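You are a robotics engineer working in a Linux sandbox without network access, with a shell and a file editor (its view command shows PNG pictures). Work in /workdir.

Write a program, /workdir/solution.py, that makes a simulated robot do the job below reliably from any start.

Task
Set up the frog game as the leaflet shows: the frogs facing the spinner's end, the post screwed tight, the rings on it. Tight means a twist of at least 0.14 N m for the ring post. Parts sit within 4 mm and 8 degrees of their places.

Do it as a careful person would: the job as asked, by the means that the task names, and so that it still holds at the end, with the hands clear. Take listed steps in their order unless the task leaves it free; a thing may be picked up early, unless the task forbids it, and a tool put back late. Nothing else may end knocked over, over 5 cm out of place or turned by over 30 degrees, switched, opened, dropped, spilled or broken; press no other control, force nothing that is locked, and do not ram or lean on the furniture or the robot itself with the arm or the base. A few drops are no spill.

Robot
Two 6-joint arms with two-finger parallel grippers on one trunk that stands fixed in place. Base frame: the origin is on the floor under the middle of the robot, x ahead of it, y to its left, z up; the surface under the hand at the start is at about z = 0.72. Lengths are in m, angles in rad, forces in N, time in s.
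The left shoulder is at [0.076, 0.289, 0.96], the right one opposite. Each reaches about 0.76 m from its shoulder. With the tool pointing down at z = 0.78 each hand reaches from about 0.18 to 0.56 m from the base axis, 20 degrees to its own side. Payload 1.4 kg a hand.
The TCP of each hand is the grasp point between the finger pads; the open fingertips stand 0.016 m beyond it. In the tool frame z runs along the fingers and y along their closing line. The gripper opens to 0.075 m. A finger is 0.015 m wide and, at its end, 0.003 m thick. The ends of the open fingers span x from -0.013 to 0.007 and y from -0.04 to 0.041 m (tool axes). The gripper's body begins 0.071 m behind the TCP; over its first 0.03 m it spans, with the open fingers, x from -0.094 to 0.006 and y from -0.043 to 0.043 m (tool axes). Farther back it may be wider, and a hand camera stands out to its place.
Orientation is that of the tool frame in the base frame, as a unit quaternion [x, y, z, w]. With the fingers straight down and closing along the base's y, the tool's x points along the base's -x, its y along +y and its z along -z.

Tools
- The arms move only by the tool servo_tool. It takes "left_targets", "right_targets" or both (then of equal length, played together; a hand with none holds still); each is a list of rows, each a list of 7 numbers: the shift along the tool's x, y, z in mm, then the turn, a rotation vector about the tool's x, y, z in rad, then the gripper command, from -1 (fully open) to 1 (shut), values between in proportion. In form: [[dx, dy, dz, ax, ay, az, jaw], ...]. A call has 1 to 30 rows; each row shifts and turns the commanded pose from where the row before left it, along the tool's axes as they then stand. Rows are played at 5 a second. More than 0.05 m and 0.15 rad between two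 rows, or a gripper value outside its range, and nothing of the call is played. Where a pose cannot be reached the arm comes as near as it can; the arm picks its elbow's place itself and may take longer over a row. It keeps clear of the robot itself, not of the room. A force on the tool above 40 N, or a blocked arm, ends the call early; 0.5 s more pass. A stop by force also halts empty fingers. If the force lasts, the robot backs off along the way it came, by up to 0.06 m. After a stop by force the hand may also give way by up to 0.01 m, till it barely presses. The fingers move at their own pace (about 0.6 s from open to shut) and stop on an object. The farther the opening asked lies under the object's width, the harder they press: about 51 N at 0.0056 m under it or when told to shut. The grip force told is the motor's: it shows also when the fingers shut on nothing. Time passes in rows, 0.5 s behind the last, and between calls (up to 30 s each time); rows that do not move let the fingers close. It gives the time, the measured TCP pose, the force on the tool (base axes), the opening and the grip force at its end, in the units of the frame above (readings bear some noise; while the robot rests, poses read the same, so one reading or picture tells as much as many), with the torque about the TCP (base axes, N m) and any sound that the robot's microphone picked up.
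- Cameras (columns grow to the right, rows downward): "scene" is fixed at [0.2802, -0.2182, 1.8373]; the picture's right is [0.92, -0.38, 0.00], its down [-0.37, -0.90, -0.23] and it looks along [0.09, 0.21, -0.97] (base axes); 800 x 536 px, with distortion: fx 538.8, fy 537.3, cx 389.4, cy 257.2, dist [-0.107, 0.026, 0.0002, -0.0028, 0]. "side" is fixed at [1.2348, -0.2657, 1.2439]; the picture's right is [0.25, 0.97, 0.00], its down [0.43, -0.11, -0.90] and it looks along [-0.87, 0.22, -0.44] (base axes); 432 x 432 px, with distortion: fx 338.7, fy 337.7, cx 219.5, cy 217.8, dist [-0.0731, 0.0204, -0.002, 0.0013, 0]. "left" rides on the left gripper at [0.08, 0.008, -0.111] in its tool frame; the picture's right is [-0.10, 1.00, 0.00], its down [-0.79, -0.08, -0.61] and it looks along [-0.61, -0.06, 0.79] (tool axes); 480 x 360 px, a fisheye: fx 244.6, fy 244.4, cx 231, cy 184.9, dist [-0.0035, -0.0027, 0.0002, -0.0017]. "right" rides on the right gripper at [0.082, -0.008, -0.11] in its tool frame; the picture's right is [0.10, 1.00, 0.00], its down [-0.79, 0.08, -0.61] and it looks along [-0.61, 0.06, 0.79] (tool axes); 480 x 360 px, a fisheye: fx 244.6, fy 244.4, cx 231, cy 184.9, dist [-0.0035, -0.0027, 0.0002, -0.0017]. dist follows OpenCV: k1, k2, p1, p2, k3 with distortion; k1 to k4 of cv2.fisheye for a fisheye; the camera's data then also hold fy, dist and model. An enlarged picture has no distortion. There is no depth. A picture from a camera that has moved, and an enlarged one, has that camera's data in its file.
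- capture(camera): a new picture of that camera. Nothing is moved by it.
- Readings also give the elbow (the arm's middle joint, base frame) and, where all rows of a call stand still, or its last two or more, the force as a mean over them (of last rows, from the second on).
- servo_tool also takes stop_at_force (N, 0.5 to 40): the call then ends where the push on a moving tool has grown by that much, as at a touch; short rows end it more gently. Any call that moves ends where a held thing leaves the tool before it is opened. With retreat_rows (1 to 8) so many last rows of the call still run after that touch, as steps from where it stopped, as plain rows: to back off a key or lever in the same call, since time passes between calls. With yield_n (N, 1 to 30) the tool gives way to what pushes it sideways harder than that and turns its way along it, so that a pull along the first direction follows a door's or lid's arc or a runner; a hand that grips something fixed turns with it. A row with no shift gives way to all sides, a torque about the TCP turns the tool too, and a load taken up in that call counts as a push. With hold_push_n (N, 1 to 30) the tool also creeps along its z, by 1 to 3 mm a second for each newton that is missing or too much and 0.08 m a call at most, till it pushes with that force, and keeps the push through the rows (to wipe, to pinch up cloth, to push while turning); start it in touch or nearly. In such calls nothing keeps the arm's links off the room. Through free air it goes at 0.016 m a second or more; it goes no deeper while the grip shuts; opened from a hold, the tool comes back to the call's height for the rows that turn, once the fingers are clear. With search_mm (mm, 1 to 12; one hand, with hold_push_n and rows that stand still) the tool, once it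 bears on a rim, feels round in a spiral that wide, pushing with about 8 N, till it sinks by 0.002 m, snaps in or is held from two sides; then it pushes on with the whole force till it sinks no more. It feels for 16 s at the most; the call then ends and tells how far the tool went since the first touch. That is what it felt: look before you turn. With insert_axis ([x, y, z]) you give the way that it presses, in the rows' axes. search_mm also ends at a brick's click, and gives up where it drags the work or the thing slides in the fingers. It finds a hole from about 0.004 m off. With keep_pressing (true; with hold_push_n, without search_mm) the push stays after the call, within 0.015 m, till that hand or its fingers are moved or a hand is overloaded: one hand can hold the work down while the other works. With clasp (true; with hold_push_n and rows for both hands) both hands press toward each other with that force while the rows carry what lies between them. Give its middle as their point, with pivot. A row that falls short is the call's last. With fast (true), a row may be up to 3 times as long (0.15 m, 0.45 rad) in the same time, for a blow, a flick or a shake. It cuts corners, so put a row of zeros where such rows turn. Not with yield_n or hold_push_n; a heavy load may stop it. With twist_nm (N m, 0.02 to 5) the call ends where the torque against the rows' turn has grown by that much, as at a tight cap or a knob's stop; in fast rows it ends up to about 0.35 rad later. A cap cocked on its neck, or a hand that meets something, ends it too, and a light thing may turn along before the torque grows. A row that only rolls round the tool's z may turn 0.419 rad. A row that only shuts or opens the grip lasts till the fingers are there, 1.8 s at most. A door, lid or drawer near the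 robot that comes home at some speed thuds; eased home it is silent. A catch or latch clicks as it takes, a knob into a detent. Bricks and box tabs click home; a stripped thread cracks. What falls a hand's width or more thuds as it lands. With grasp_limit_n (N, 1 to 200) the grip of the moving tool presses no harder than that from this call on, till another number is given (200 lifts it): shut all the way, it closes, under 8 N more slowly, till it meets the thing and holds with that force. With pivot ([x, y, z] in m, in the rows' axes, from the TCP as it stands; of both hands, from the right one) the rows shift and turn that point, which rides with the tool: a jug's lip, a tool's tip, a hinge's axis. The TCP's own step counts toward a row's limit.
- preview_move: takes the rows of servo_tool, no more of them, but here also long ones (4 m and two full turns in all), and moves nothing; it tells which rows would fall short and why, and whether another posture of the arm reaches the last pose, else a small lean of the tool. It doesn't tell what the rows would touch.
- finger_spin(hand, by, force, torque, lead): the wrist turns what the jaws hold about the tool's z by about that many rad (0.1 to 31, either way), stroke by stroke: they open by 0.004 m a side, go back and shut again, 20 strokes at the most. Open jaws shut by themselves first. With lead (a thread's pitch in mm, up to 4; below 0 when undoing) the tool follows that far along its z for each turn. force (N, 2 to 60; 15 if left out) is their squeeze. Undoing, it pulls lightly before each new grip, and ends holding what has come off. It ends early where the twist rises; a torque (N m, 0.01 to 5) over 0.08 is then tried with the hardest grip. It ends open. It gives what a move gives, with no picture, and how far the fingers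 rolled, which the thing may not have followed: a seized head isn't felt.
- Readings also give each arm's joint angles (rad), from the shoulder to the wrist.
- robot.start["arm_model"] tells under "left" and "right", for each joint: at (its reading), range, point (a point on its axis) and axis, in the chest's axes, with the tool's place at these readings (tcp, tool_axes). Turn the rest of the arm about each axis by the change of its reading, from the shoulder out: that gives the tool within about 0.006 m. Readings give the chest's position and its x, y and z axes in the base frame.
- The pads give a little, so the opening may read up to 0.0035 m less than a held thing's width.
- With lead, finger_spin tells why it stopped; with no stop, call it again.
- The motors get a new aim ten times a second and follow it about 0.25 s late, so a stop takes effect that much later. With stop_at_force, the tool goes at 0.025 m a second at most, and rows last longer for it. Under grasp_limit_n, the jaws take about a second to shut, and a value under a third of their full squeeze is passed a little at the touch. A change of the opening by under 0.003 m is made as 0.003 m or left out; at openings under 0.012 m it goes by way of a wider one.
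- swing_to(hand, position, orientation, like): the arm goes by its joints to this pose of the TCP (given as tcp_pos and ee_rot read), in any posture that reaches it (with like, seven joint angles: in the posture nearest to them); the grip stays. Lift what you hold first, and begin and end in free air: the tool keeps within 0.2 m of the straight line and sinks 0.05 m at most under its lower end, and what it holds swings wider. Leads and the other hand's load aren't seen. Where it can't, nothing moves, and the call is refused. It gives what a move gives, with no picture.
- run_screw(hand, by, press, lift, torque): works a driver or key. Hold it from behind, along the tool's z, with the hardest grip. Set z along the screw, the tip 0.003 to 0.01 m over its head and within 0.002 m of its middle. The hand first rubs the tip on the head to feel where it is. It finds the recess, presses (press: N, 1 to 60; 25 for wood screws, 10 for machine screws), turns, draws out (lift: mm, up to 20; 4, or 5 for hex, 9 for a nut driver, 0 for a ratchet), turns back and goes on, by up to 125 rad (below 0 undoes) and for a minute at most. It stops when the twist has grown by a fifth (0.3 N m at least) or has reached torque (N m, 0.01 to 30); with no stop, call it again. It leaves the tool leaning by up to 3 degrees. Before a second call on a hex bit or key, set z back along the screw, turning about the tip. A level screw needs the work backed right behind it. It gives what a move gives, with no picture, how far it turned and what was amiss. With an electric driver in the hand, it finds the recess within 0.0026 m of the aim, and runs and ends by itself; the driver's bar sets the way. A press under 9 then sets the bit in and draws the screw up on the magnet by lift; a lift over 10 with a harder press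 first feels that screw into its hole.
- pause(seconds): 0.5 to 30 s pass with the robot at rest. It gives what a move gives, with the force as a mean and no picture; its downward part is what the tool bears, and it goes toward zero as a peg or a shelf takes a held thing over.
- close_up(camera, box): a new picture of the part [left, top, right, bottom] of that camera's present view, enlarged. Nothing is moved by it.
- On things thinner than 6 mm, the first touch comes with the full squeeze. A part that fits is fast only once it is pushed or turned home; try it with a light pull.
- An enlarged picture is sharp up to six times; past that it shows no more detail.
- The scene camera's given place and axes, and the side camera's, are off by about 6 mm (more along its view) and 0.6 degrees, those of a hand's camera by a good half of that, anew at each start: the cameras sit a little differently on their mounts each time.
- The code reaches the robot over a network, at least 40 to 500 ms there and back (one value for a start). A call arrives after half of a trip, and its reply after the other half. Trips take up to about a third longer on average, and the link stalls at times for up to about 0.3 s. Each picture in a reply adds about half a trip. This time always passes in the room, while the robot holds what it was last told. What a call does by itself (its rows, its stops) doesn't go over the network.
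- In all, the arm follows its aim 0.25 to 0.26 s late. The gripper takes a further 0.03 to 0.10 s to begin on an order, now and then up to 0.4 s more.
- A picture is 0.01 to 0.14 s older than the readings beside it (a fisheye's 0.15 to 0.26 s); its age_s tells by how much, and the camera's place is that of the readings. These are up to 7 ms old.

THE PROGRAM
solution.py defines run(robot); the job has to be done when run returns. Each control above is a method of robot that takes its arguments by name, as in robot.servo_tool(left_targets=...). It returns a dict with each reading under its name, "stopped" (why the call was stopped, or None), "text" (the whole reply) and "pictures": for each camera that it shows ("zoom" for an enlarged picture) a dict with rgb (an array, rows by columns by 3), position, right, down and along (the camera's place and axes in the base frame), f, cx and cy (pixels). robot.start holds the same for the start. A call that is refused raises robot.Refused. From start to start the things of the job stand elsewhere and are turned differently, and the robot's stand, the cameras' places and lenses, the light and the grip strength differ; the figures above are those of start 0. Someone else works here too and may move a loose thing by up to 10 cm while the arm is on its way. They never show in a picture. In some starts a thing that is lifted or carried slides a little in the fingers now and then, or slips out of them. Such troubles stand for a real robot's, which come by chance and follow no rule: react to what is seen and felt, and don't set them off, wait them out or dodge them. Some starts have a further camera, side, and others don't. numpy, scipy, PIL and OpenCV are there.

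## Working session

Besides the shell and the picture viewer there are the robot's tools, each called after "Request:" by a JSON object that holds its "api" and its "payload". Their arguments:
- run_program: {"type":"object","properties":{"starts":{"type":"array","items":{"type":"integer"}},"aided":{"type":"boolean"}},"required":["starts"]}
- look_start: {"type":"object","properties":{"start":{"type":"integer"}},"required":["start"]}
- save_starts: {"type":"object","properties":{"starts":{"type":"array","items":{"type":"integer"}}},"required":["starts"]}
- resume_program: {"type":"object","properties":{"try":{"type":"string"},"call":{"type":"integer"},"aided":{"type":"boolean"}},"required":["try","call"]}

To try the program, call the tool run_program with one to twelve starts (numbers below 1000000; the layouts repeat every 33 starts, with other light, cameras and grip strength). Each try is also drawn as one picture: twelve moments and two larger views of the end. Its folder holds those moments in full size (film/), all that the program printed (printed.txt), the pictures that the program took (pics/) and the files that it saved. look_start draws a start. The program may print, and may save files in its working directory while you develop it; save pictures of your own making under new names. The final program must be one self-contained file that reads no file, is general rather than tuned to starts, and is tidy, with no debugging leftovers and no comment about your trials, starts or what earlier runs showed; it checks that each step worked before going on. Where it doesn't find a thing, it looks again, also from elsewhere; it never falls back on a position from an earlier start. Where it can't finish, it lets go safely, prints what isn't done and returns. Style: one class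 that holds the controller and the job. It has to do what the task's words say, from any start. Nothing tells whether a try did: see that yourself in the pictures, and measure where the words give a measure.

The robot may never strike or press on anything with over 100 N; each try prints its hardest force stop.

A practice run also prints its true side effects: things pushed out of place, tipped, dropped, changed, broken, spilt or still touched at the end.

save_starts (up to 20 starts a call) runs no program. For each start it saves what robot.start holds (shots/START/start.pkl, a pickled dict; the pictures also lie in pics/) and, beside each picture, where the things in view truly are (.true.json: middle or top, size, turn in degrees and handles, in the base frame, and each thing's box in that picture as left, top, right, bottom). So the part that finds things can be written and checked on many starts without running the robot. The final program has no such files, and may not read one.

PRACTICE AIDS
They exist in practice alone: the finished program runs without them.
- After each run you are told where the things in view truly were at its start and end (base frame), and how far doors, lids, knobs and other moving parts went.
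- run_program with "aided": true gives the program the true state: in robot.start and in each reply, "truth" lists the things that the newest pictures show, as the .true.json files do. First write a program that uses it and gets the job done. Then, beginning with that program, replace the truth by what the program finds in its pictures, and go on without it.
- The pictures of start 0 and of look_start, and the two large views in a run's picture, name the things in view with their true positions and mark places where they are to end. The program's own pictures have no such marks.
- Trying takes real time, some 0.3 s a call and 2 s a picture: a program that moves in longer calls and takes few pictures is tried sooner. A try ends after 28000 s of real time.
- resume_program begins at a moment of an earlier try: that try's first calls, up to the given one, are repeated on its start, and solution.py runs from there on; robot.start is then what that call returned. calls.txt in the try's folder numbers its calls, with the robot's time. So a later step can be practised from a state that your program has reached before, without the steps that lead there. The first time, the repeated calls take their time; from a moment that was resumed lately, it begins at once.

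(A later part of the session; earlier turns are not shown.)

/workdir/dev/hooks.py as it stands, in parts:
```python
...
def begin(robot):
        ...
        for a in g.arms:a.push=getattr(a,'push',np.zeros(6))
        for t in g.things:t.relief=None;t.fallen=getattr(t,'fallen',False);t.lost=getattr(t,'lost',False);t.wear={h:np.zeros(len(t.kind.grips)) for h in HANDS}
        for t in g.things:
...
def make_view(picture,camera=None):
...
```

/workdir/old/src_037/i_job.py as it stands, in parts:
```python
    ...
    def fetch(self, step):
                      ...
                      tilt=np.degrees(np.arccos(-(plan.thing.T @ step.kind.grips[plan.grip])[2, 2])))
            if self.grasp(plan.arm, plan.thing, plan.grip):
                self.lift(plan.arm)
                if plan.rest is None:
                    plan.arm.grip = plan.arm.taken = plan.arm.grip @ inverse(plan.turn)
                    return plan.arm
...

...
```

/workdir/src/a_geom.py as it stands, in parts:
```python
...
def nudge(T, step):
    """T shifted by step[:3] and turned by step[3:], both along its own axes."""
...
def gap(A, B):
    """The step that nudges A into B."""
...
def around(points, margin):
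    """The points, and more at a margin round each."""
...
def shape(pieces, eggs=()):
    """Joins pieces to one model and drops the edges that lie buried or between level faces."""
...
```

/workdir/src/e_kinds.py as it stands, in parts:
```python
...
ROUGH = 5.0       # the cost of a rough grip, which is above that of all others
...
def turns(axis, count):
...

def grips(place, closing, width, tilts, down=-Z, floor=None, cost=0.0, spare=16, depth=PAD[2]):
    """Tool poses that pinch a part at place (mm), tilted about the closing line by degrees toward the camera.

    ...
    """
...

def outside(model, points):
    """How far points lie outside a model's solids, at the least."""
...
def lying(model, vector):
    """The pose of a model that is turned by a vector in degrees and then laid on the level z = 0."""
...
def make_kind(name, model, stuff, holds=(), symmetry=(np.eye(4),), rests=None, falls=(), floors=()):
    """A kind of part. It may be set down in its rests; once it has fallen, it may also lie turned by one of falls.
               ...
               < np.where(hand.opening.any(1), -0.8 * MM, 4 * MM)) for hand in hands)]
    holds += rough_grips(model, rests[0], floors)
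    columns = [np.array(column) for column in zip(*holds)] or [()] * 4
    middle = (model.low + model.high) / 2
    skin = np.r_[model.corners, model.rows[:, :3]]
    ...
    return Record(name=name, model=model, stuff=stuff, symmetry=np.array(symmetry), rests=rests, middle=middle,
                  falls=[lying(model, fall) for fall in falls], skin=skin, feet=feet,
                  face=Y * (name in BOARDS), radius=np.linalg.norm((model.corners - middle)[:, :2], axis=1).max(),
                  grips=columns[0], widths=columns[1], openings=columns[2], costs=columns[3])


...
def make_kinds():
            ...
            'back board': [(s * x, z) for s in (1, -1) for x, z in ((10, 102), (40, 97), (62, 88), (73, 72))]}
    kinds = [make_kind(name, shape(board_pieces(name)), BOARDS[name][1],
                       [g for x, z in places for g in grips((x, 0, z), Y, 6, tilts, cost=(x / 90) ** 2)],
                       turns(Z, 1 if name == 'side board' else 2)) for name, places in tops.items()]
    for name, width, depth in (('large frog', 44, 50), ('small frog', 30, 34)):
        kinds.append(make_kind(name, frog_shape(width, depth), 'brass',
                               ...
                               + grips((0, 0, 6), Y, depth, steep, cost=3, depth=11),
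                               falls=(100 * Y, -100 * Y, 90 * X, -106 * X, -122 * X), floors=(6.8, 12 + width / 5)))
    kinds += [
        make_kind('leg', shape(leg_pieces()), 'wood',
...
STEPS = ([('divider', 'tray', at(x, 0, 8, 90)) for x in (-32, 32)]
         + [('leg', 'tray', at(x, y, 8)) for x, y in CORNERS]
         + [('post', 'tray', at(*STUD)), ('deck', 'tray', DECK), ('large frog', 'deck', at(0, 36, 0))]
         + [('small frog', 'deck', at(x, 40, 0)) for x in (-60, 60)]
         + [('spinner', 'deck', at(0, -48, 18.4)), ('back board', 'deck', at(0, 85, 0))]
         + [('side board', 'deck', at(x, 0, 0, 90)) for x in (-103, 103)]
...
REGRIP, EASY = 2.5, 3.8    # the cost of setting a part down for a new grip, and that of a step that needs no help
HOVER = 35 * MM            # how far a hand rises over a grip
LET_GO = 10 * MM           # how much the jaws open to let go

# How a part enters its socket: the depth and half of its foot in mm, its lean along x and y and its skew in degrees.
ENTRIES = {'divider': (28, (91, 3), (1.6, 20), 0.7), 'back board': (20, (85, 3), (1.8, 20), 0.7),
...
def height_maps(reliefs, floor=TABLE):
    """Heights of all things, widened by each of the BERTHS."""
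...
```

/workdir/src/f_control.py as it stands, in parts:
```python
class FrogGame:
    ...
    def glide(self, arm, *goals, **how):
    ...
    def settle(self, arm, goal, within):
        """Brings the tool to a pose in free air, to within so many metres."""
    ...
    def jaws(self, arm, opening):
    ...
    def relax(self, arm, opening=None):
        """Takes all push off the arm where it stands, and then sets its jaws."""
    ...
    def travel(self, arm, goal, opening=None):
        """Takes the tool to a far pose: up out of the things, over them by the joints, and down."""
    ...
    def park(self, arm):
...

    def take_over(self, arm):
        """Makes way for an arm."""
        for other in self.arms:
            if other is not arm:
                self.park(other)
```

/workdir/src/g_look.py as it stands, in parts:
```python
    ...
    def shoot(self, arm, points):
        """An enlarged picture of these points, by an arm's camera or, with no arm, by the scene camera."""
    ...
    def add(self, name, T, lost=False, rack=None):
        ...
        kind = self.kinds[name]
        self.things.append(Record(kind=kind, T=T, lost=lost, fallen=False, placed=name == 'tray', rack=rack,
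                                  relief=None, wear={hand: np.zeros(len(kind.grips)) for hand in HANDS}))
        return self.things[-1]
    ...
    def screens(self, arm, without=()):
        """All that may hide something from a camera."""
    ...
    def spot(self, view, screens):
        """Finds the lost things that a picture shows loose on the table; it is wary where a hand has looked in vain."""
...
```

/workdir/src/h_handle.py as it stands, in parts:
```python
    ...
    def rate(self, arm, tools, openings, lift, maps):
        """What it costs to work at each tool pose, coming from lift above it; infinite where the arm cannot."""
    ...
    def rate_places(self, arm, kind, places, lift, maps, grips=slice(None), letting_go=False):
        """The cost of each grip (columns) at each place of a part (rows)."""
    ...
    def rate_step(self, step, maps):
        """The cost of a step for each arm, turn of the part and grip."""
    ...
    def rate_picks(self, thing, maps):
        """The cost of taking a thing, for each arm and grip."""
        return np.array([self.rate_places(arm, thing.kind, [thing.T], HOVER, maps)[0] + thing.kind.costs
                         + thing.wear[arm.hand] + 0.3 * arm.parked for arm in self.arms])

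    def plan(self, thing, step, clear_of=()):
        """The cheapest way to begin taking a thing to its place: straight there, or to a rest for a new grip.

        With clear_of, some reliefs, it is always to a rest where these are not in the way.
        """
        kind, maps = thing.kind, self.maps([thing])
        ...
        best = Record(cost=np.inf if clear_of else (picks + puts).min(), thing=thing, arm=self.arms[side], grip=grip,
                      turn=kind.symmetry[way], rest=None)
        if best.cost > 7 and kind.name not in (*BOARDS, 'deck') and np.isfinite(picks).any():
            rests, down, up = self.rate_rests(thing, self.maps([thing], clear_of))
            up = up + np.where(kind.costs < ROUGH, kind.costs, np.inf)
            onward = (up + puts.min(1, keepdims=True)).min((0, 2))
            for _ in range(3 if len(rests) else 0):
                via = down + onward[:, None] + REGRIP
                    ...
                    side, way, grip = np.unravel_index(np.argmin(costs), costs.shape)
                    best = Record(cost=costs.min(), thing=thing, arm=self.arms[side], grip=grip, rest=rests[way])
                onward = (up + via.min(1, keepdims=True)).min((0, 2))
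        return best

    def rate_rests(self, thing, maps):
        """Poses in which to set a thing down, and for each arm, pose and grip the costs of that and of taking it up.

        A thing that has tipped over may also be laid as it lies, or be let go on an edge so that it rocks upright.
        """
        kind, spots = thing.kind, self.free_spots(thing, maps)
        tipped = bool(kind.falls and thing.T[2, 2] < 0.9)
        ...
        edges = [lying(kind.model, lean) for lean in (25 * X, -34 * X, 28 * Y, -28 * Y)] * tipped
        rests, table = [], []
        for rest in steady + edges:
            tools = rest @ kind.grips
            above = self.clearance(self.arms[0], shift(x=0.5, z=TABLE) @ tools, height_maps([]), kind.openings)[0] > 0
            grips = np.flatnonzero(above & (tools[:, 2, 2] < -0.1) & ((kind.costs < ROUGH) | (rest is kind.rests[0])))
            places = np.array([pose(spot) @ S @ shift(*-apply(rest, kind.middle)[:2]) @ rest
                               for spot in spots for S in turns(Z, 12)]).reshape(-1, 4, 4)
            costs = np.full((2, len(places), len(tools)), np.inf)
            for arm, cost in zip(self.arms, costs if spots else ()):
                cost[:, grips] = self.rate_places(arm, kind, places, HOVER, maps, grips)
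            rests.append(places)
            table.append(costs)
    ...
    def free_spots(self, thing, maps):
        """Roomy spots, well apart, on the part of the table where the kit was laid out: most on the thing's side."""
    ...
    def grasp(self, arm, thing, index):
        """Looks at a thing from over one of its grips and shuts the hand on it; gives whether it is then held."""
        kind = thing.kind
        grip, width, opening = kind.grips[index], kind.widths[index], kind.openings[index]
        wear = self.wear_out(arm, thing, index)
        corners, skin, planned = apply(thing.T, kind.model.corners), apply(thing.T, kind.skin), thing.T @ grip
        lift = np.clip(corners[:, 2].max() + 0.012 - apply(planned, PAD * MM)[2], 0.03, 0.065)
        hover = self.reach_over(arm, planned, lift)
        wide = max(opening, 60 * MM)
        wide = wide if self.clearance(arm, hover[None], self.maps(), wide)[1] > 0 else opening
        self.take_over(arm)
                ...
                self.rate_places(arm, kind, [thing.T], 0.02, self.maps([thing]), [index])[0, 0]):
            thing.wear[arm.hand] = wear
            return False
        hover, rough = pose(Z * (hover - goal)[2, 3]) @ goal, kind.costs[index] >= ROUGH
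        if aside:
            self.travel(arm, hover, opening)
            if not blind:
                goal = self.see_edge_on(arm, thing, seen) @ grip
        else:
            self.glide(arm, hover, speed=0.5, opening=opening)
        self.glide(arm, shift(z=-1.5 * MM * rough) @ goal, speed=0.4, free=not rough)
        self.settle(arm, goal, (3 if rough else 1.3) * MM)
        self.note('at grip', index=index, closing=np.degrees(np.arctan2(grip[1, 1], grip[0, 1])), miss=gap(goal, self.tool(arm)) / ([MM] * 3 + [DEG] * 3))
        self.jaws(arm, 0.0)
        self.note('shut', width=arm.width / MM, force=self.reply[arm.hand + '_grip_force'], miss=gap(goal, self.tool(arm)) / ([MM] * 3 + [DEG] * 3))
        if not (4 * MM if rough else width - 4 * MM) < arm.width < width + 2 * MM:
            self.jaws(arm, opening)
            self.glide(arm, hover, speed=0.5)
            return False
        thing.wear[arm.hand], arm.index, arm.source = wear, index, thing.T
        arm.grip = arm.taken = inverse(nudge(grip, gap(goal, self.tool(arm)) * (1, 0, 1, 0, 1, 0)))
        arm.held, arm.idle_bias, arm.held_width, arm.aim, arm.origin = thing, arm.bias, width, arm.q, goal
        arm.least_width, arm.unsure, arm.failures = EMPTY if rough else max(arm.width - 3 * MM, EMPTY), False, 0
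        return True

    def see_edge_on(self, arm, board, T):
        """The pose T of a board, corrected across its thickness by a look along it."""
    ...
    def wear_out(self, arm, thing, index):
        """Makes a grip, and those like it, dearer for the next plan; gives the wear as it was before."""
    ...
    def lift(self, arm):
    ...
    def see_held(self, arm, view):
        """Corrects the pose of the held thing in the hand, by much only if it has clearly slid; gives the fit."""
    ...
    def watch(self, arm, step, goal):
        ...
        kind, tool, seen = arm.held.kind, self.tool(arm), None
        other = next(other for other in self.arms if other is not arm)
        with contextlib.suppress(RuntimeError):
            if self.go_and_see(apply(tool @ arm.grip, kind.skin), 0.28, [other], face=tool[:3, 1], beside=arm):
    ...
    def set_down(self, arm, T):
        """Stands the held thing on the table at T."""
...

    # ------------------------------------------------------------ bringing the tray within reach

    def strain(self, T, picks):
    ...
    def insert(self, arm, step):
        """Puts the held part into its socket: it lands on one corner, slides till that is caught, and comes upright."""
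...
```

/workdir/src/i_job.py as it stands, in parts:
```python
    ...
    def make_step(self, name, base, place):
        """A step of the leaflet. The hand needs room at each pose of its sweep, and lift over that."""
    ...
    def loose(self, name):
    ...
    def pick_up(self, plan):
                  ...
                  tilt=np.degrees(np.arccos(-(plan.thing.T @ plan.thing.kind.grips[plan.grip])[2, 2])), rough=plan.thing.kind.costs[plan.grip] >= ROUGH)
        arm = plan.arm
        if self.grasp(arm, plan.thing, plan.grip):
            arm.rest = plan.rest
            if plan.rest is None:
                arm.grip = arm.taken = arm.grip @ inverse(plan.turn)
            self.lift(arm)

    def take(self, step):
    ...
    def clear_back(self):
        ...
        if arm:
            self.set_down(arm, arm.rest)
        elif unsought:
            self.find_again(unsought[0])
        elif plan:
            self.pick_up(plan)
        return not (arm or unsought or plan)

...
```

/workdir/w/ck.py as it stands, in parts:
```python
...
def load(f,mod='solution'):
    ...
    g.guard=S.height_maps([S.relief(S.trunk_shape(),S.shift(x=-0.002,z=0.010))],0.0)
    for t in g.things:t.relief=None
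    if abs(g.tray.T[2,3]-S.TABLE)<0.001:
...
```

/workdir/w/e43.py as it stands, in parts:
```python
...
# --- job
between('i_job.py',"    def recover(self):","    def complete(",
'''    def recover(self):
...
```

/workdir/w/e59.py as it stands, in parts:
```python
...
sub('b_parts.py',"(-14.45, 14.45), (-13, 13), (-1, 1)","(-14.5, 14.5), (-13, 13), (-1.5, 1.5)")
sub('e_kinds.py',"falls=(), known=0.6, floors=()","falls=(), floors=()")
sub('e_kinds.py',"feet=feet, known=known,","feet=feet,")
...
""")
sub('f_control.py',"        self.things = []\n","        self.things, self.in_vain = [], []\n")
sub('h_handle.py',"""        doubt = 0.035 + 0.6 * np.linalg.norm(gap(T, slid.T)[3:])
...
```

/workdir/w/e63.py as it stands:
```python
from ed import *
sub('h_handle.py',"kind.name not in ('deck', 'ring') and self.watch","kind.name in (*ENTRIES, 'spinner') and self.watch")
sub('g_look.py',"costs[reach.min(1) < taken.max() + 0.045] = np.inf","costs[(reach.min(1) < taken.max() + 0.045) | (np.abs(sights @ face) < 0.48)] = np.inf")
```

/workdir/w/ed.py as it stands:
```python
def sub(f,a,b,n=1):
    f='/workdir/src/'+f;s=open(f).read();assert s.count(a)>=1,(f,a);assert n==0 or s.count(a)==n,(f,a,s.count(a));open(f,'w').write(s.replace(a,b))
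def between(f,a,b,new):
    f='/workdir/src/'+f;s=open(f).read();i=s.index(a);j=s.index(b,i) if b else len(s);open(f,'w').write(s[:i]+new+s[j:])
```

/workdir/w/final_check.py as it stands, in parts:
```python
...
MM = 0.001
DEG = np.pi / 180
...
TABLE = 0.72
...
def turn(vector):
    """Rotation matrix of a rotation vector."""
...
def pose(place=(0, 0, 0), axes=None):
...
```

```bash
cd /workdir/w && python3 - <<'E'
from ed import *
between('e_kinds.py','def grips(place','def outside(','''def grips(place, closing, width, tilts, down=-Z, floor=None, cost=0.0, spare=16, depth=PAD[2], roll=0):
    """Tool poses that pinch a part at place (mm), tilted about the closing line by degrees toward the camera.

    With floor, the lowest corner of the fingertips is put at that height. spare is the extra opening.
    """
    found = []
    for y, tilt in itertools.product((closing, -closing), tilts):
        axes = np.array([np.cross(y, down), y, down]).T @ turn(-Y * tilt * DEG) @ turn(Z * roll * DEG)
        tcp = np.asarray(place, float) - axes[:, 2] * depth
        if floor is not None:
            tcp[2] = floor - (TIP_CORNERS @ axes[2]).min()
        found.append((pose(tcp * MM, axes), width * MM, min((width + spare) * MM, OPEN), cost, np.zeros(3)))
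    return found


def rough_grips(model, rest, floors, only):
    """Pinches from any side at a resting part, which then settles between the pads: good for fetching it only.

    They take what stands over one of the floors, the lower and the more squarely the better. At the highest of
    several floors the hand may also roll, to lie flatter and reach farther. With only, they suit no other rest.
    """
    ball = unit(np.array(list(itertools.product((-1, -0.4, 0.4, 1), repeat=3))))
    points = np.concatenate([model.corners, model.rows[:, :3]] + [m + ball @ axes.T for m, axes, _ in model.eggs])
    points, found = apply(rest, points) / MM, []
    for k, floor in enumerate(floor for floor in floors if floor < points[:, 2].max() - 9):
        for S, roll in itertools.product(turns(Z, 24)[:12], (0, -30, 30) if k == 2 else (0,)):
            across, along, height = (points @ S[:3, :3]).T
            band = np.flatnonzero((height > floor) & (height < floor + 14))
            ends = [along[band[sign * across[band] > (sign * across[band]).max() - 2]] for sign in (1, -1)]
            near, far = max(end.min() for end in ends), min(end.max() for end in ends)
            middle = np.array([(across[band].min() + across[band].max()) / 2, (near + far) / 2, 0])
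            width = 2 * np.abs(across[height > floor - 2 - abs(roll) / 3] - middle[0]).max()
            cost = ROUGH + k + abs(roll) / 30 + 4 * max(near - far, 0) / width
            tilts = range(54, 71, 4) if roll else (-22, -14, -6, 2, 10, 18, 26, *range(32, 61, 4))
            found += [(inverse(rest) @ T, *more, rest[2, :3] * only) for T, *more, _ in
                      grips(S[:3, :3] @ middle, S[:3, 0], width, tilts, floor=floor, cost=cost,
                            spare=12 + abs(roll) / 4, roll=roll) if width < 64]
    return found


''')
sub('e_kinds.py','''    holds += rough_grips(model, rests[0], floors)
    columns = [np.array(column) for column in zip(*holds)] or [()] * 4
''','''    falls = [lying(model, fall) for fall in falls]
    holds += [grip for rest in rests[:1] + falls for grip in rough_grips(model, rest, floors, bool(falls))]
    columns = [np.array(column) for column in zip(*holds)] or [()] * 5
''')
sub('e_kinds.py','''                  falls=[lying(model, fall) for fall in falls], skin=skin, feet=feet,
                  face=Y * (name in BOARDS), radius=np.linalg.norm((model.corners - middle)[:, :2], axis=1).max(),
                  grips=columns[0], widths=columns[1], openings=columns[2], costs=columns[3])
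''','''                  falls=falls, skin=skin, feet=feet, face=Y * (name in BOARDS),
                  radius=np.linalg.norm((model.corners - middle)[:, :2], axis=1).max(),
                  **dict(zip(('grips', 'widths', 'openings', 'costs', 'ups'), columns)))
''')
sub('e_kinds.py','''-122 * X), floors=(6.8, 12 + width / 5)))''','''-122 * X),
                               floors=(6.8, 12 + width / 5, 12 + width / 2)))''')
sub('h_handle.py','''        return np.array([self.rate_places(arm, thing.kind, [thing.T], HOVER, maps)[0] + thing.kind.costs
                         + thing.wear[arm.hand] + 0.3 * arm.parked for arm in self.arms])
''','''        kind = thing.kind
        grips = np.flatnonzero(~kind.ups.any(1) | (kind.ups @ thing.T[2, :3] > 0.975))
        costs = np.full((2, len(kind.grips)), np.inf)
        for arm, cost in zip(self.arms, costs):
            cost[grips] = (self.rate_places(arm, kind, [thing.T], HOVER, maps, grips)[0] + 0.3 * arm.parked
                           + (kind.costs + thing.wear[arm.hand])[grips])
        return costs
''')
sub('h_handle.py','''self.rate_rests(thing, self.maps([thing], clear_of))''','''self.rate_rests(thing, self.maps([thing], clear_of), picks.min((0, 1)))''')
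sub('h_handle.py','''    def rate_rests(self, thing, maps):''','''    def rate_rests(self, thing, maps, picks):''')
sub('h_handle.py','''        A thing that has tipped over may also be laid as it lies, or be let go on an edge so that it rocks upright.
''','''        A thing that has tipped over may also be laid as it lies, or be let go on an edge so that it rocks upright.
        Of the rough grips only the best picks count, and the thing stays in them as it lies.
''')
sub('h_handle.py','''        rests, table = [], []
''','''        rough = np.isfinite(picks) & (picks <= np.sort(picks)[:120].max())
        rests, table = [], []
''')
sub('h_handle.py','''            tools = rest @ kind.grips
            above = self.clearance(self.arms[0], shift(x=0.5, z=TABLE) @ tools, height_maps([]), kind.openings)[0] > 0
            grips = np.flatnonzero(above & (tools[:, 2, 2] < -0.1) & ((kind.costs < ROUGH) | (rest is kind.rests[0])))
''','''            grips = np.flatnonzero((kind.costs < ROUGH) | rough & (rest is steady[-1 if tipped else 0]))
            tools = shift(x=0.5, z=TABLE) @ rest @ kind.grips[grips]
            above = self.clearance(self.arms[0], tools, height_maps([]), kind.openings[grips])[0] > 0
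            grips = grips[above & (tools[:, 2, 2] < -0.1)]
''')
sub('h_handle.py','''np.full((2, len(places), len(tools)), np.inf)''','''np.full((2, len(places), len(picks)), np.inf, np.float32)''')
E
cd .. && python3 build.py p3 && sed -i 's/    for t in g.things:t.relief=None$/    for t in g.things:t.relief=None;t.wear={h:np.zeros(len(t.kind.grips)) for h in S.HANDS}/' w/ck.py && export OMP_NUM_THREADS=1 && python3 - <<'E'
import sys,glob,time;sys.path.insert(0,'/workdir/w')
from ck import *
t0=time.time()
S,g=load(glob.glob('/workdir/runs/061_start23/ck_*_10_*.pkl')[0]);print(time.time()-t0,{n:len(k.grips) for n,k in g.kinds.items()})
th=g.loose('small frog')[0];k=th.kind;arm=g.arms[1]
pk=g.rate_picks(th,g.maps([th]))
for i in np.argsort(pk[1])[:12]:
    T=th.T@k.grips[i];print(i,pk[1,i].round(2),'tilt',np.degrees(np.arccos(-T[2,2])).round(),'y',T[:3,1].round(2),'room',g.joints(arm,T)[1].round(3),'w',k.widths[i].round(4),k.openings[i].round(4),'pad',(S.apply(k.grips[i],S.PAD*1e-3)*1e3).round(1))
t0=time.time();p=g.plan(th,g.make_step(*S.STEPS[10]));print(p.cost,p.grip,p.rest,time.time()-t0)
E
```

```text
2476 lines
4.5741517543792725 {'divider': 168, 'side board': 122, 'back board': 188, 'large frog': 5460, 'small frog': 5720, 'leg': 340, 'spinner': 432, 'ring': 288, 'post': 2094, 'deck': 24, 'tray': 158, 'stand': 0, 'rack': 0, 'full rack': 0, 'leg rack': 0, 'full leg rack': 0}
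1507 11.46 tilt 62.0 y [-0.41  0.8  -0.44] room 0.095 w 0.0353 0.0548 pad [-0.2 -6.  34.4]
1457 13.12 tilt 62.0 y [-0.19  0.88 -0.44] room 0.061 w 0.0418 0.0613 pad [-0.2 -6.1 34.4]
5688 inf tilt 120.0 y [-0.56  0.8  -0.22] room -5.642 w 0.0332 0.0452 pad [ -0.1 -14.9   5. ]
5689 inf tilt 112.0 y [-0.56  0.8  -0.22] room -5.707 w 0.0332 0.0452 pad [ -0.1 -15.6   4.6]
5690 inf tilt 105.0 y [-0.56  0.8  -0.22] room -5.728 w 0.0332 0.0452 pad [ -0.1 -16.1   4.3]
5691 inf tilt 97.0 y [-0.56  0.8  -0.22] room -5.704 w 0.0332 0.0452 pad [ -0.1 -16.5   4. ]
5692 inf tilt 91.0 y [-0.56  0.8  -0.22] room -5.656 w 0.0332 0.0452 pad [ -0.1 -16.7   3.9]
5693 inf tilt 87.0 y [-0.56  0.8  -0.22] room -5.61 w 0.0332 0.0452 pad [ -0.1 -16.8   3.8]
5694 inf tilt 83.0 y [-0.56  0.8  -0.22] room -5.551 w 0.0332 0.0452 pad [ -0.1 -16.8   3.8]
5695 inf tilt 79.0 y [-0.56  0.8  -0.22] room -5.482 w 0.0332 0.0452 pad [ -0.1 -16.9   3.8]
5680 inf tilt 162.0 y [ 0.56 -0.8   0.22] room -5.209 w 0.0332 0.0452 pad [ -0.1 -16.9   3.8]
5681 inf tilt 164.0 y [ 0.56 -0.8   0.22] room -5.112 w 0.0332 0.0452 pad [ -0.1 -16.9   3.8]
inf 0 None 0.27591514587402344
```

```bash
cd /workdir && export OMP_NUM_THREADS=1 && python3 - <<'E'
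import sys,glob,time;sys.path.insert(0,'/workdir/w')
from ck import *
S,g=load(glob.glob('/workdir/runs/061_start23/ck_*_10_*.pkl')[0])
th=g.loose('small frog')[0];k=th.kind;arm=g.arms[1];maps=g.maps([th])
pk=g.rate_picks(th,maps)
print(np.array(g.free_spots(th,maps)).round(3))
rests,down,up=g.rate_rests(th,maps,pk.min(0))
print(np.isfinite(down[1][:,[1507,1457]]).sum(0))
print([(t.kind.name,t.T[:2,3].round(2)) for t in g.things if not t.placed])
for x in np.arange(0.3,0.75,0.05):
  print('%.2f'%x,end=' ')
  for y in np.arange(-0.45,0.0,0.05):
    places=[S.pose((x,y,S.TABLE))@U for U in S.turns(S.Z,24)]
    print('%2d'%np.isfinite(g.rate_places(arm,k,places,0.035,maps,[1507])).sum(),'m' if g.mat[int(x/0.002),int((y+0.8)/0.002)] else ' ',end=' ')
  print()
E
```

```text
[[ 0.44 -0.06  0.72]
 [ 0.44 -0.23  0.72]
 [ 0.48 -0.09  0.72]
 [ 0.5  -0.2   0.72]
 [ 0.51 -0.14  0.72]
 [ 0.52 -0.06  0.72]
 [ 0.39 -0.04  0.72]
 [ 0.37 -0.17  0.72]
 [ 0.65  0.1   0.72]
 [ 0.45  0.42  0.72]
 [ 0.5   0.44  0.72]
 [ 0.45  0.47  0.72]]
[0 0]
[('stand', array([0.56, 0.43])), ('rack', array([ 0.67, -0.1 ])), ('side board', array([ 0.67, -0.1 ])), ('side board', array([ 0.67, -0.14])), ('back board', array([ 0.67, -0.17])), ('leg rack', array([0.36, 0.44])), ('small frog', array([ 0.76, -0.28])), ('spinner', array([ 0.39, -0.3 ])), ('ring', array([ 0.52, -0.28])), ('ring', array([ 0.43, -0.15])), ('ring', array([ 0.34, -0.22])), ('ring', array([ 0.37, -0.1 ]))]
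0.30  4    4    3    2    2    2    1    1    3   
0.35  8    7    7    4    8 m  7 m  6 m  8 m  9 m 
0.40  9   11    9    6 m  8 m 10 m  8 m 10 m  6 m 
0.45 10    9    9   11 m 10 m 10 m  9 m  9 m  4 m 
0.50 10    9   10    9 m  7 m  6 m 10 m  8 m  5 m 
0.55 10    9    8    8 m  7 m  8 m  7 m  7 m  4 m 
0.60  9    9    9    9 m  5 m  2 m  0 m  3 m  3 m 
0.65  8    7    8    8 m  3 m  0 m  0 m  0 m  0 m 
0.70  6    6    6    6 m  2 m  0 m  0 m  0 m  1 m 
```

```bash
cd /workdir/w && python3 - <<'E'
from ed import *
sub('h_handle.py','''            above = self.clearance(self.arms[0], tools, height_maps([]), kind.openings[grips])[0] > 0
            grips = grips[above & (tools[:, 2, 2] < -0.1)]
''','')
sub('h_handle.py','''                cost[:, grips] = self.rate_places(arm, kind, places, HOVER, maps, grips)
''','''                above = grips[(self.clearance(arm, tools, bare, kind.openings[grips])[0] > 0) & (tools[:, 2, 2] < -0.1)]
                cost[:, above] = self.rate_places(arm, kind, places, HOVER, maps, above)
''')
sub('h_handle.py','''        rests, table = [], []
''','''        rests, table, bare = [], [], height_maps([])
''')
E
cd .. && python3 build.py p3 && export OMP_NUM_THREADS=1 && python3 - <<'E'
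import sys,glob,time;sys.path.insert(0,'/workdir/w')
from ck import *
S,g=load(glob.glob('/workdir/runs/061_start23/ck_*_10_*.pkl')[0])
th=g.loose('small frog')[0];k=th.kind;arm=g.arms[1]
t0=time.time();p=g.plan(th,g.make_step(*S.STEPS[10]));print(p.cost,p.grip,p.rest,time.time()-t0)
S,g=load(glob.glob('/workdir/runs/061_start24/ck_*_9_*.pkl')[0])
v=pickle.load(open('/workdir/runs/061_start24/v0420.pkl','rb'))
ths=g.loose('small frog')
for t,T in zip(ths,[T for n,T in v['things'] if n=='small frog']):t.T=T
th=min(ths,key=lambda t:t.T[2,2]);k=th.kind
for i in range(4):
    t0=time.time();p=g.plan(th,g.make_step(*S.STEPS[9]));print(p.cost,p.grip,k.costs[p.grip],p.arm.hand,p.rest,time.time()-t0)
    if p.rest is None:break
    th.T=S.resting(k,p.rest)
E
python3 w/drop.py "small frog" 12 > w/o1.txt & python3 w/drop.py "large frog" 12 > w/o2.txt; wait; grep -hE "X|total" w/o1.txt w/o2.txt
```

```text
2475 lines
19.86658770689879 1457 [[-1.   -0.    0.    0.37]
 [ 0.   -1.    0.   -0.17]
 [ 0.    0.    1.    0.72]
 [ 0.    0.    0.    1.  ]] 0.5090527534484863
18.33046983404131 3912 5.0 right [[-0.99  0.04 -0.14  0.44]
 [ 0.15  0.27 -0.95 -0.27]
 [ 0.   -0.96 -0.28  0.74]
 [ 0.    0.    0.    1.  ]] 2.5568089485168457
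9.616594616341459 86 3.0 right [[-0.5   0.72  0.48  0.43]
 [-0.87 -0.41 -0.28 -0.15]
 [ 0.   -0.56  0.83  0.73]
 [ 0.    0.    0.    1.  ]] 1.2158915996551514
2.951100639993548 23 0.0 left None 0.03828763961791992
23 [477. 139.]  X[ 844. -287.]r3 X[ 795. -314.]r4 X[ 827. -347.]r2 X[ 792. -262.]r5 X[ 777. -266.]r5
24 [524.  82.]  X[446. -71.]r3B
small frog total 228 bad 6 rough 11 91s
large frog total 228 bad 0 rough 10 92s
```

```bash
cd /workdir/w && sed -n 1,94p ../src/a_geom.py | head -40 && python3 - <<'E'
from ed import *
sub('e_kinds.py','''def outside(''','''def edge_grips(name, xs):
    """Pinches across the long edges of a board that has fallen flat: good for handing it to the other hand only."""
    model, found = shape(board_pieces(name)), []
    for side, x in itertools.product((1, -1), xs):
        rest = lying(model, side * 90 * X)
        width = model.rows[model.rows[:, 0] < (x + 6) * MM, 2].max() / MM + 0.6
        found += [(inverse(rest) @ T, *more) for T, *more in
                  grips((x, -side * width / 2, 0), Y, width, range(-16, 41, 8), floor=0.8, cost=ROUGH, spare=14)]
    return found


def outside(''')
sub('e_kinds.py','''    kinds = [make_kind(name, shape(board_pieces(name)), BOARDS[name][1],
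                       [g for x, z in places for g in grips((x, 0, z), Y, 6, tilts, cost=(x / 90) ** 2)],
                       turns(Z, 1 if name == 'side board' else 2)) for name, places in tops.items()]
''','''    narrows = {'divider': (-75, -50, 50, 75), 'side board': (-55, -40, -25), 'back board': ()}
    kinds = [make_kind(name, shape(board_pieces(name)), BOARDS[name][1],
                       [g for x, z in places for g in grips((x, 0, z), Y, 6, tilts, cost=(x / 90) ** 2)]
                       + edge_grips(name, narrows[name]), turns(Z, 1 if name == 'side board' else 2),
                       falls=(90 * X, -90 * X)) for name, places in tops.items()]
''')
sub('h_handle.py','''                      turn=kind.symmetry[way], rest=None)
        if best.cost > 7''','''                      turn=kind.symmetry[way], rest=None)
        if kind.name in BOARDS and np.isinf(best.cost):
            costs = picks[:, 0] + REGRIP + np.minimum(puts.min((1, 2))[::-1], puts.min() + ROUGH)[:, None]
            side, best.grip = np.unravel_index(np.argmin(costs), costs.shape)
            best.cost, best.arm, best.turn = costs.min(), self.arms[side], None
        if best.cost > 7''')
sub('h_handle.py','''                    best = Record(cost=costs.min(), thing=thing, arm=self.arms[side], grip=grip, rest=rests[way])
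''','''                    best = Record(cost=costs.min(), thing=thing, arm=self.arms[side], grip=grip, turn=None,
                                  rest=rests[way])
''')
sub('h_handle.py','''        """The cheapest way to begin taking a thing to its place: straight there, or to a rest for a new grip.

        With clear_of, some reliefs, it is always to a rest where these are not in the way.
''','''        """The cheapest way to begin taking a thing to its place: straight there, or first to get a new grip.

        A straight plan has a turn of the part. A new grip comes from a rest or, for a board, from the other hand.
        With clear_of, some reliefs, it is always to a rest where these are not in the way.
''')
sub('h_handle.py','''            if not blind:
                goal = self.see_edge_on''','''            if not (blind or rough):
                goal = self.see_edge_on''')
sub('h_handle.py','''        thing.wear[arm.hand], arm.index, arm.source = wear, index, thing.T
        arm.grip = arm.taken = inverse(nudge(grip, gap(goal, self.tool(arm)) * (1, 0, 1, 0, 1, 0)))
        arm.held, arm.idle_bias, arm.held_width, arm.aim, arm.origin = thing, arm.bias, width, arm.q, goal
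        arm.least_width, arm.unsure, arm.failures = EMPTY if rough else max(arm.width - 3 * MM, EMPTY), False, 0
        return True
''','''        thing.wear[arm.hand] = wear
        self.hold(arm, thing, index, goal)
        return True

    def hold(self, arm, thing, index, goal):
        """Notes that the hand, aimed at the tool pose goal, has shut on a grip of a thing."""
        kind = thing.kind
        arm.grip = arm.taken = inverse(nudge(kind.grips[index], gap(goal, self.tool(arm)) * (1, 0, 1, 0, 1, 0)))
        arm.held, arm.index, arm.source, arm.origin = thing, index, thing.T, goal
        arm.idle_bias, arm.held_width, arm.aim, arm.unsure, arm.failures = arm.bias, kind.widths[index], arm.q, False, 0
        arm.least_width = max(arm.width - 3 * MM, EMPTY) if kind.costs[index] < ROUGH else EMPTY

    def intend(self, arm, turn, rest=None):
        """Notes what is to come of the held thing: put in with a turn, set down at a rest, or else handed over."""
        arm.ready, arm.rest = turn is not None, rest
        if arm.ready:
            arm.grip = arm.taken = arm.grip @ inverse(turn)
''')
sub('h_handle.py','''    # ------------------------------------------------------------ bringing the tray within reach
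''','''    def plan_handover(self, arm, other, costs):
        """A tool pose at which an arm may hold its board out in the air, and the other's grip, given their costs.

        Each hand has to come or go along its fingers, from where it is well to its own side.
        """
        kind, side, maps = arm.held.kind, SIDE[arm.hand], self.maps()
        mine, its = [one.body.points + one.body.opening * w for one, w in ((arm, arm.width), (other, 0.03))]
        board = apply(arm.grip, kind.skin)
        tools = np.array([pose((x, y, 1.02), turn(-Y * tilt * DEG) @ turn(-X * side * lean * DEG) @ turn(Z * roll * DEG)
                               @ DOWN) for x, y, tilt, lean, roll in itertools.product(
            (0.36, 0.45), (-0.04, 0.04), range(0, 61, 15), range(30, 76, 15), range(-100, 101, 20))])
        tools = tools[self.clearance(arm, tools, maps, load=board)[2] > 0.015]
        offers = sum(self.rate(arm, tools @ T, np.full(len(tools), OPEN), 0.0, maps) for T in (np.eye(4), STANDOFF))
        tools, offers, options = tools[np.isfinite(offers)], offers[np.isfinite(offers)], [(np.inf, 0, 0)]

        def apart(near, far):
            near, far = [side * tools[:, 1, :3] @ points.T for points in (near, far)]
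            return near.min(1) - far.max(1)

        for index in np.flatnonzero(np.isfinite(costs)) if len(tools) else ():
            T = arm.grip @ kind.grips[index]
            space = np.linalg.norm(mine[:, None] - apply(T, its), axis=2).min()
            parted = np.minimum(apart(apply(STANDOFF, mine), np.r_[board, apply(T, its)]),
                                apart(np.r_[board, mine], apply(T @ STANDOFF, its)))
            good = np.flatnonzero((parted > 0.02) & (space > 0.025))
            takes = sum(self.rate(other, tools[good] @ U, np.full(len(good), OPEN), 0.0, maps) for U in (T, T @ STANDOFF))
            options += [(cost, k, index) for k, cost in zip(good, (offers[good] + takes) / 2 + costs[index] + 0.3 / space)]
        cost, k, index = min(options)
        if np.isinf(cost):
            raise RuntimeError(f'no way was found to hand the {kind.name} over')
        self.note('plan handover', cost=cost, index=index, tool=tools[k][:3].ravel(), take=(tools[k] @ arm.grip @ kind.grips[index])[:3].ravel())
        return tools[k], index

    def hand_over(self, arm, step):
        """Has the other hand take the held board by its faces."""
        thing, kind, other = arm.held, arm.held.kind, self.other(arm)
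        puts = self.rate_step(step, self.maps())[HANDS.index(other.hand)]
        tool, index = self.plan_handover(arm, other, np.where(
            kind.costs < ROUGH, kind.costs + thing.wear[other.hand] + np.minimum(puts.min(0), 12), np.inf))
        self.take_over(arm)
        self.travel(arm, tool)
        self.see_held(arm, self.shoot(arm, around(apply(self.tool(arm) @ arm.grip, kind.model.corners), 0.015)))
        self.wear_out(other, thing, index)
        grip = kind.grips[index]
        self.travel(other, thing.T @ grip @ STANDOFF, 40 * MM)
        self.glide(other, thing.T @ grip @ shift(z=-0.035), speed=0.5)
        goal = self.see_edge_on(other, thing, thing.T) @ grip
        self.glide(other, goal @ shift(z=-0.025), goal, speed=0.3)
        self.settle(other, goal, 1.5 * MM)
        self.jaws(other, 0.0)
        self.note('passed', width=other.width / MM, miss=gap(goal, self.tool(other)) / ([MM] * 3 + [DEG] * 3))
        if EMPTY < other.width < kind.widths[index] + 2 * MM:
            arm.held, arm.bias, step.tries = None, arm.idle_bias, max(step.tries, 1)
            self.hold(other, thing, index, goal)
            self.intend(other, kind.symmetry[np.argmin(puts[:, index])] if np.isfinite(puts[:, index]).any() else None)
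            other.origin, other = thing.first @ grip, arm
        self.relax(other, min(other.width + 0.02, OPEN))
        self.glide(other, self.tool(other) @ STANDOFF, speed=0.4)
        self.park(other)

    # ------------------------------------------------------------ bringing the tray within reach
''')
sub('h_handle.py','''        other = next(other for other in self.arms if other is not arm)
''','''        other = self.other(arm)
''')
sub('f_control.py','''    def take_over(self, arm):
        """Makes way for an arm."""
        for other in self.arms:
            if other is not arm:
                self.park(other)
''','''    def other(self, arm):
        return self.arms[arm is self.arms[0]]

    def take_over(self, arm):
        """Makes way for an arm."""
        self.park(self.other(arm))
''')
sub('g_look.py','''Record(kind=kind, T=T, lost=lost, fallen=False, placed=name == 'tray', rack=rack,
''','''Record(kind=kind, T=T, first=T, lost=lost, fallen=False, placed=name == 'tray', rack=rack,
''')
sub('e_kinds.py','''LET_GO = 10 * MM           # how much the jaws open to let go
''','''LET_GO = 10 * MM           # how much the jaws open to let go
STANDOFF = shift(z=-0.15)  # where a hand stands before or after a handover
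''')
sub('i_job.py','''        arm = plan.arm
        if self.grasp(arm, plan.thing, plan.grip):
            arm.rest = plan.rest
            if plan.rest is None:
                arm.grip = arm.taken = arm.grip @ inverse(plan.turn)
            self.lift(arm)
''','''        if self.grasp(plan.arm, plan.thing, plan.grip):
            self.intend(plan.arm, plan.turn, plan.rest)
            self.lift(plan.arm)
''')
sub('i_job.py','''            self.set_down(arm, arm.rest)
        else:
            self.take_over(arm)
''','''            self.set_down(arm, arm.rest)
        elif not arm.ready:
            self.hand_over(arm, step)
        else:
            self.take_over(arm)
''')
E
cd .. && sed -i 's/for t in g.things:t.relief=None;t.fallen=/for t in g.things:t.first=getattr(t,"first",t.T);t.relief=None;t.fallen=/' dev/hooks.py && python3 build.py p3 && cat > w/an25.py <<'E'
import sys,glob,time;sys.path.insert(0,'/workdir/w')
from ck import *
import cv2
S,g=load(glob.glob('/workdir/runs/061_start25/ck_*_14_*.pkl')[0]);g.in_vain=[]
g.note=lambda tag,view=None,model=None,fit=None,screens=(),**k:print(tag,fit and (fit.support,fit.share),k)
th=g.loose('side board')[0];k=th.kind;print(th.lost,th.fallen,len(k.grips),(k.costs>=5).sum(),np.unique(k.widths.round(4)))
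for n in (492,494,495,496):
    v=pickle.load(open(f'/workdir/runs/061_start25/v0{n}.pkl','rb'))
    view=S.make_view(dict(rgb=v['rgb'],f=v['f'],cx=v['centre'][0],cy=v['centre'][1]),v['camera'])
    th.lost=True;t0=time.time();g.spot(view,g.screens(None));print(n,th.lost,time.time()-t0)
    if not th.lost:T=th.T
th.T,th.lost=T,False;print(T)
step=g.make_step(*S.STEPS[14]);t0=time.time()
p=g.plan(th,step);print(p.cost,p.arm.hand,p.grip,p.turn,time.time()-t0)
for arm in g.arms:
  for index in np.flatnonzero(k.costs>=5)[::5]:
    arm.held=th;arm.grip=S.inverse(k.grips[index]);arm.width=k.widths[index];o=g.other(arm)
    puts=g.rate_step(step,g.maps())[S.HANDS.index(o.hand)];t0=time.time()
    g.note=lambda tag,**kw:print(arm.hand,index,tag,round(kw['cost'],1),kw['index'],puts[:,kw['index']].min().round(1),kw['tool'].reshape(3,4)[:,2:].T.ravel(),kw['take'].reshape(3,4)[:,2:].T.ravel(),round(time.time()-t0,1))
    try:g.plan_handover(arm,o,np.where(k.costs<5,k.costs+np.minimum(puts.min(0),12),np.inf))
    except RuntimeError as e:print(arm.hand,index,e)
    arm.held=None
E
OMP_NUM_THREADS=1 python3 w/an25.py
```

```text
"""Sets up the frog game with two soft arms, guided by edge models of the parts fitted to camera pictures."""
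import contextlib
import functools
import itertools
from types import SimpleNamespace as Record

import cv2
import numpy as np
from scipy.spatial import ConvexHull
from scipy.spatial.transform import Rotation

MM = 0.001
DEG = np.pi / 180
X, Y, Z = np.eye(3)
TABLE = 0.72


# ---------------------------------------------------------------- poses

def turn(vector):
    """Rotation matrix of a rotation vector."""
    return cv2.Rodrigues(np.asarray(vector, float))[0]


def turn_of(matrix):
    return Rotation.from_matrix(matrix[:3, :3]).as_rotvec()


def pose(place=(0, 0, 0), axes=None):
    T = np.eye(4)
    T[:3, 3] = place
    if axes is not None:
        T[:3, :3] = axes
    return T


def shift(x=0.0, y=0.0, z=0.0):
    return pose((x, y, z))


2567 lines
True True 190 68 [0.01 0.04 0.05 0.05]
492 True 0.8572323322296143
494 True 0.02400517463684082
spot side board (0.744628562299672, 1.0) {'at': array([ 284.06, -129.01,  723.  ])}
495 False 0.7870025634765625
496 True 0.022974014282226562
[[ 0.99  0.   -0.17  0.28]
 [-0.17  0.   -0.99 -0.13]
 [ 0.    1.    0.    0.72]
 [ 0.    0.    0.    1.  ]]
inf left 0 None 0.28885793685913086
left 122 plan handover 13.7 101 1.2 [ 0.35 -0.71 -0.61  0.36 -0.04  1.02] [ 0.44  0.7  -0.56  0.45 -0.06  1.07] 0.8
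left 127 no way was found to hand the side board over
left 132 plan handover 26.0 94 inf [ 0.35 -0.71 -0.61  0.36  0.04  1.02] [ 0.5   0.7  -0.52  0.36 -0.04  1.09] 0.7
left 137 plan handover 8.8 101 1.2 [ 0.43 -0.5  -0.75  0.36  0.04  1.02] [ 0.37  0.69 -0.62  0.44 -0.02  1.02] 0.8
left 142 no way was found to hand the side board over
left 147 plan handover 12.9 101 1.2 [ 0.35 -0.71 -0.61  0.36  0.04  1.02] [ 0.47  0.57 -0.68  0.43 -0.01  1.04] 0.8
left 152 no way was found to hand the side board over
left 157 plan handover 20.1 121 inf [ 0.35 -0.87 -0.35  0.45  0.04  1.02] [ 0.34  0.79 -0.5   0.43 -0.06  1.08] 0.7
left 162 plan handover 9.9 101 1.2 [ 0.25 -0.87 -0.43  0.36  0.04  1.02] [ 0.32  0.6  -0.73  0.26  0.04  0.98] 0.9
left 167 plan handover 23.1 121 inf [ 0.5  -0.71 -0.5   0.36  0.04  1.02] [ 0.35  0.79 -0.5   0.34 -0.05  1.07] 0.7
left 172 plan handover 19.1 117 inf [ 0.35 -0.71 -0.61  0.36  0.04  1.02] [ 0.3   0.83 -0.48  0.31 -0.05  1.03] 0.9
left 177 plan handover 11.5 101 1.2 [ 0.25 -0.87 -0.43  0.36  0.04  1.02] [ 0.32  0.65 -0.69  0.27  0.05  1.  ] 0.8
left 182 plan handover 22.2 121 inf [ 0.35 -0.87 -0.35  0.36  0.04  1.02] [ 0.25  0.87 -0.43  0.36 -0.04  1.06] 0.7
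left 187 plan handover 14.7 101 1.2 [ 0.25 -0.87 -0.43  0.36  0.04  1.02] [ 0.32  0.65 -0.69  0.28  0.04  1.  ] 0.7
right 122 plan handover 23.0 121 inf [ 0.5   0.71 -0.5   0.36 -0.04  1.02] [ 0.42 -0.7  -0.57  0.33  0.05  1.09] 0.7
right 127 plan handover 18.3 118 inf [ 0.35  0.71 -0.61  0.36 -0.04  1.02] [ 0.53 -0.62 -0.58  0.28  0.03  1.06] 0.9
right 132 plan handover 25.7 121 inf [ 0.5   0.71 -0.5   0.36 -0.04  1.02] [ 0.42 -0.7  -0.57  0.33  0.04  1.08] 0.7
right 137 plan handover 20.7 121 inf [ 0.22  0.97 -0.13  0.45  0.04  1.02] [ 0.44 -0.8  -0.42  0.42  0.13  1.07] 0.7
right 142 plan handover 13.0 102 1.2 [ 0.13  0.87 -0.48  0.36 -0.04  1.02] [ 0.32 -0.62 -0.71  0.27 -0.05  0.99] 0.8
right 147 plan handover 22.8 121 inf [ 0.5   0.71 -0.5   0.36 -0.04  1.02] [ 0.18 -0.92 -0.34  0.36  0.05  1.05] 0.7
right 152 plan handover 20.7 120 inf [ 0.43  0.5  -0.75  0.36 -0.04  1.02] [ 0.43 -0.71 -0.56  0.33  0.03  1.06] 0.8
right 157 plan handover 9.3 102 1.2 [ 0.18  0.71 -0.68  0.36  0.04  1.02] [ 0.69 -0.43 -0.59  0.44  0.11  1.04] 0.8
right 162 no way was found to hand the side board over
right 167 plan handover 14.7 102 1.2 [ 0.18  0.71 -0.68  0.36  0.04  1.02] [ 0.42 -0.63 -0.65  0.45  0.07  1.04] 0.8
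right 172 no way was found to hand the side board over
right 177 no way was found to hand the side board over
right 182 plan handover 12.6 102 1.2 [ 0.35  0.71 -0.61  0.36  0.04  1.02] [ 0.58 -0.46 -0.68  0.42  0.09  1.04] 0.8
right 187 no way was found to hand the side board over
```

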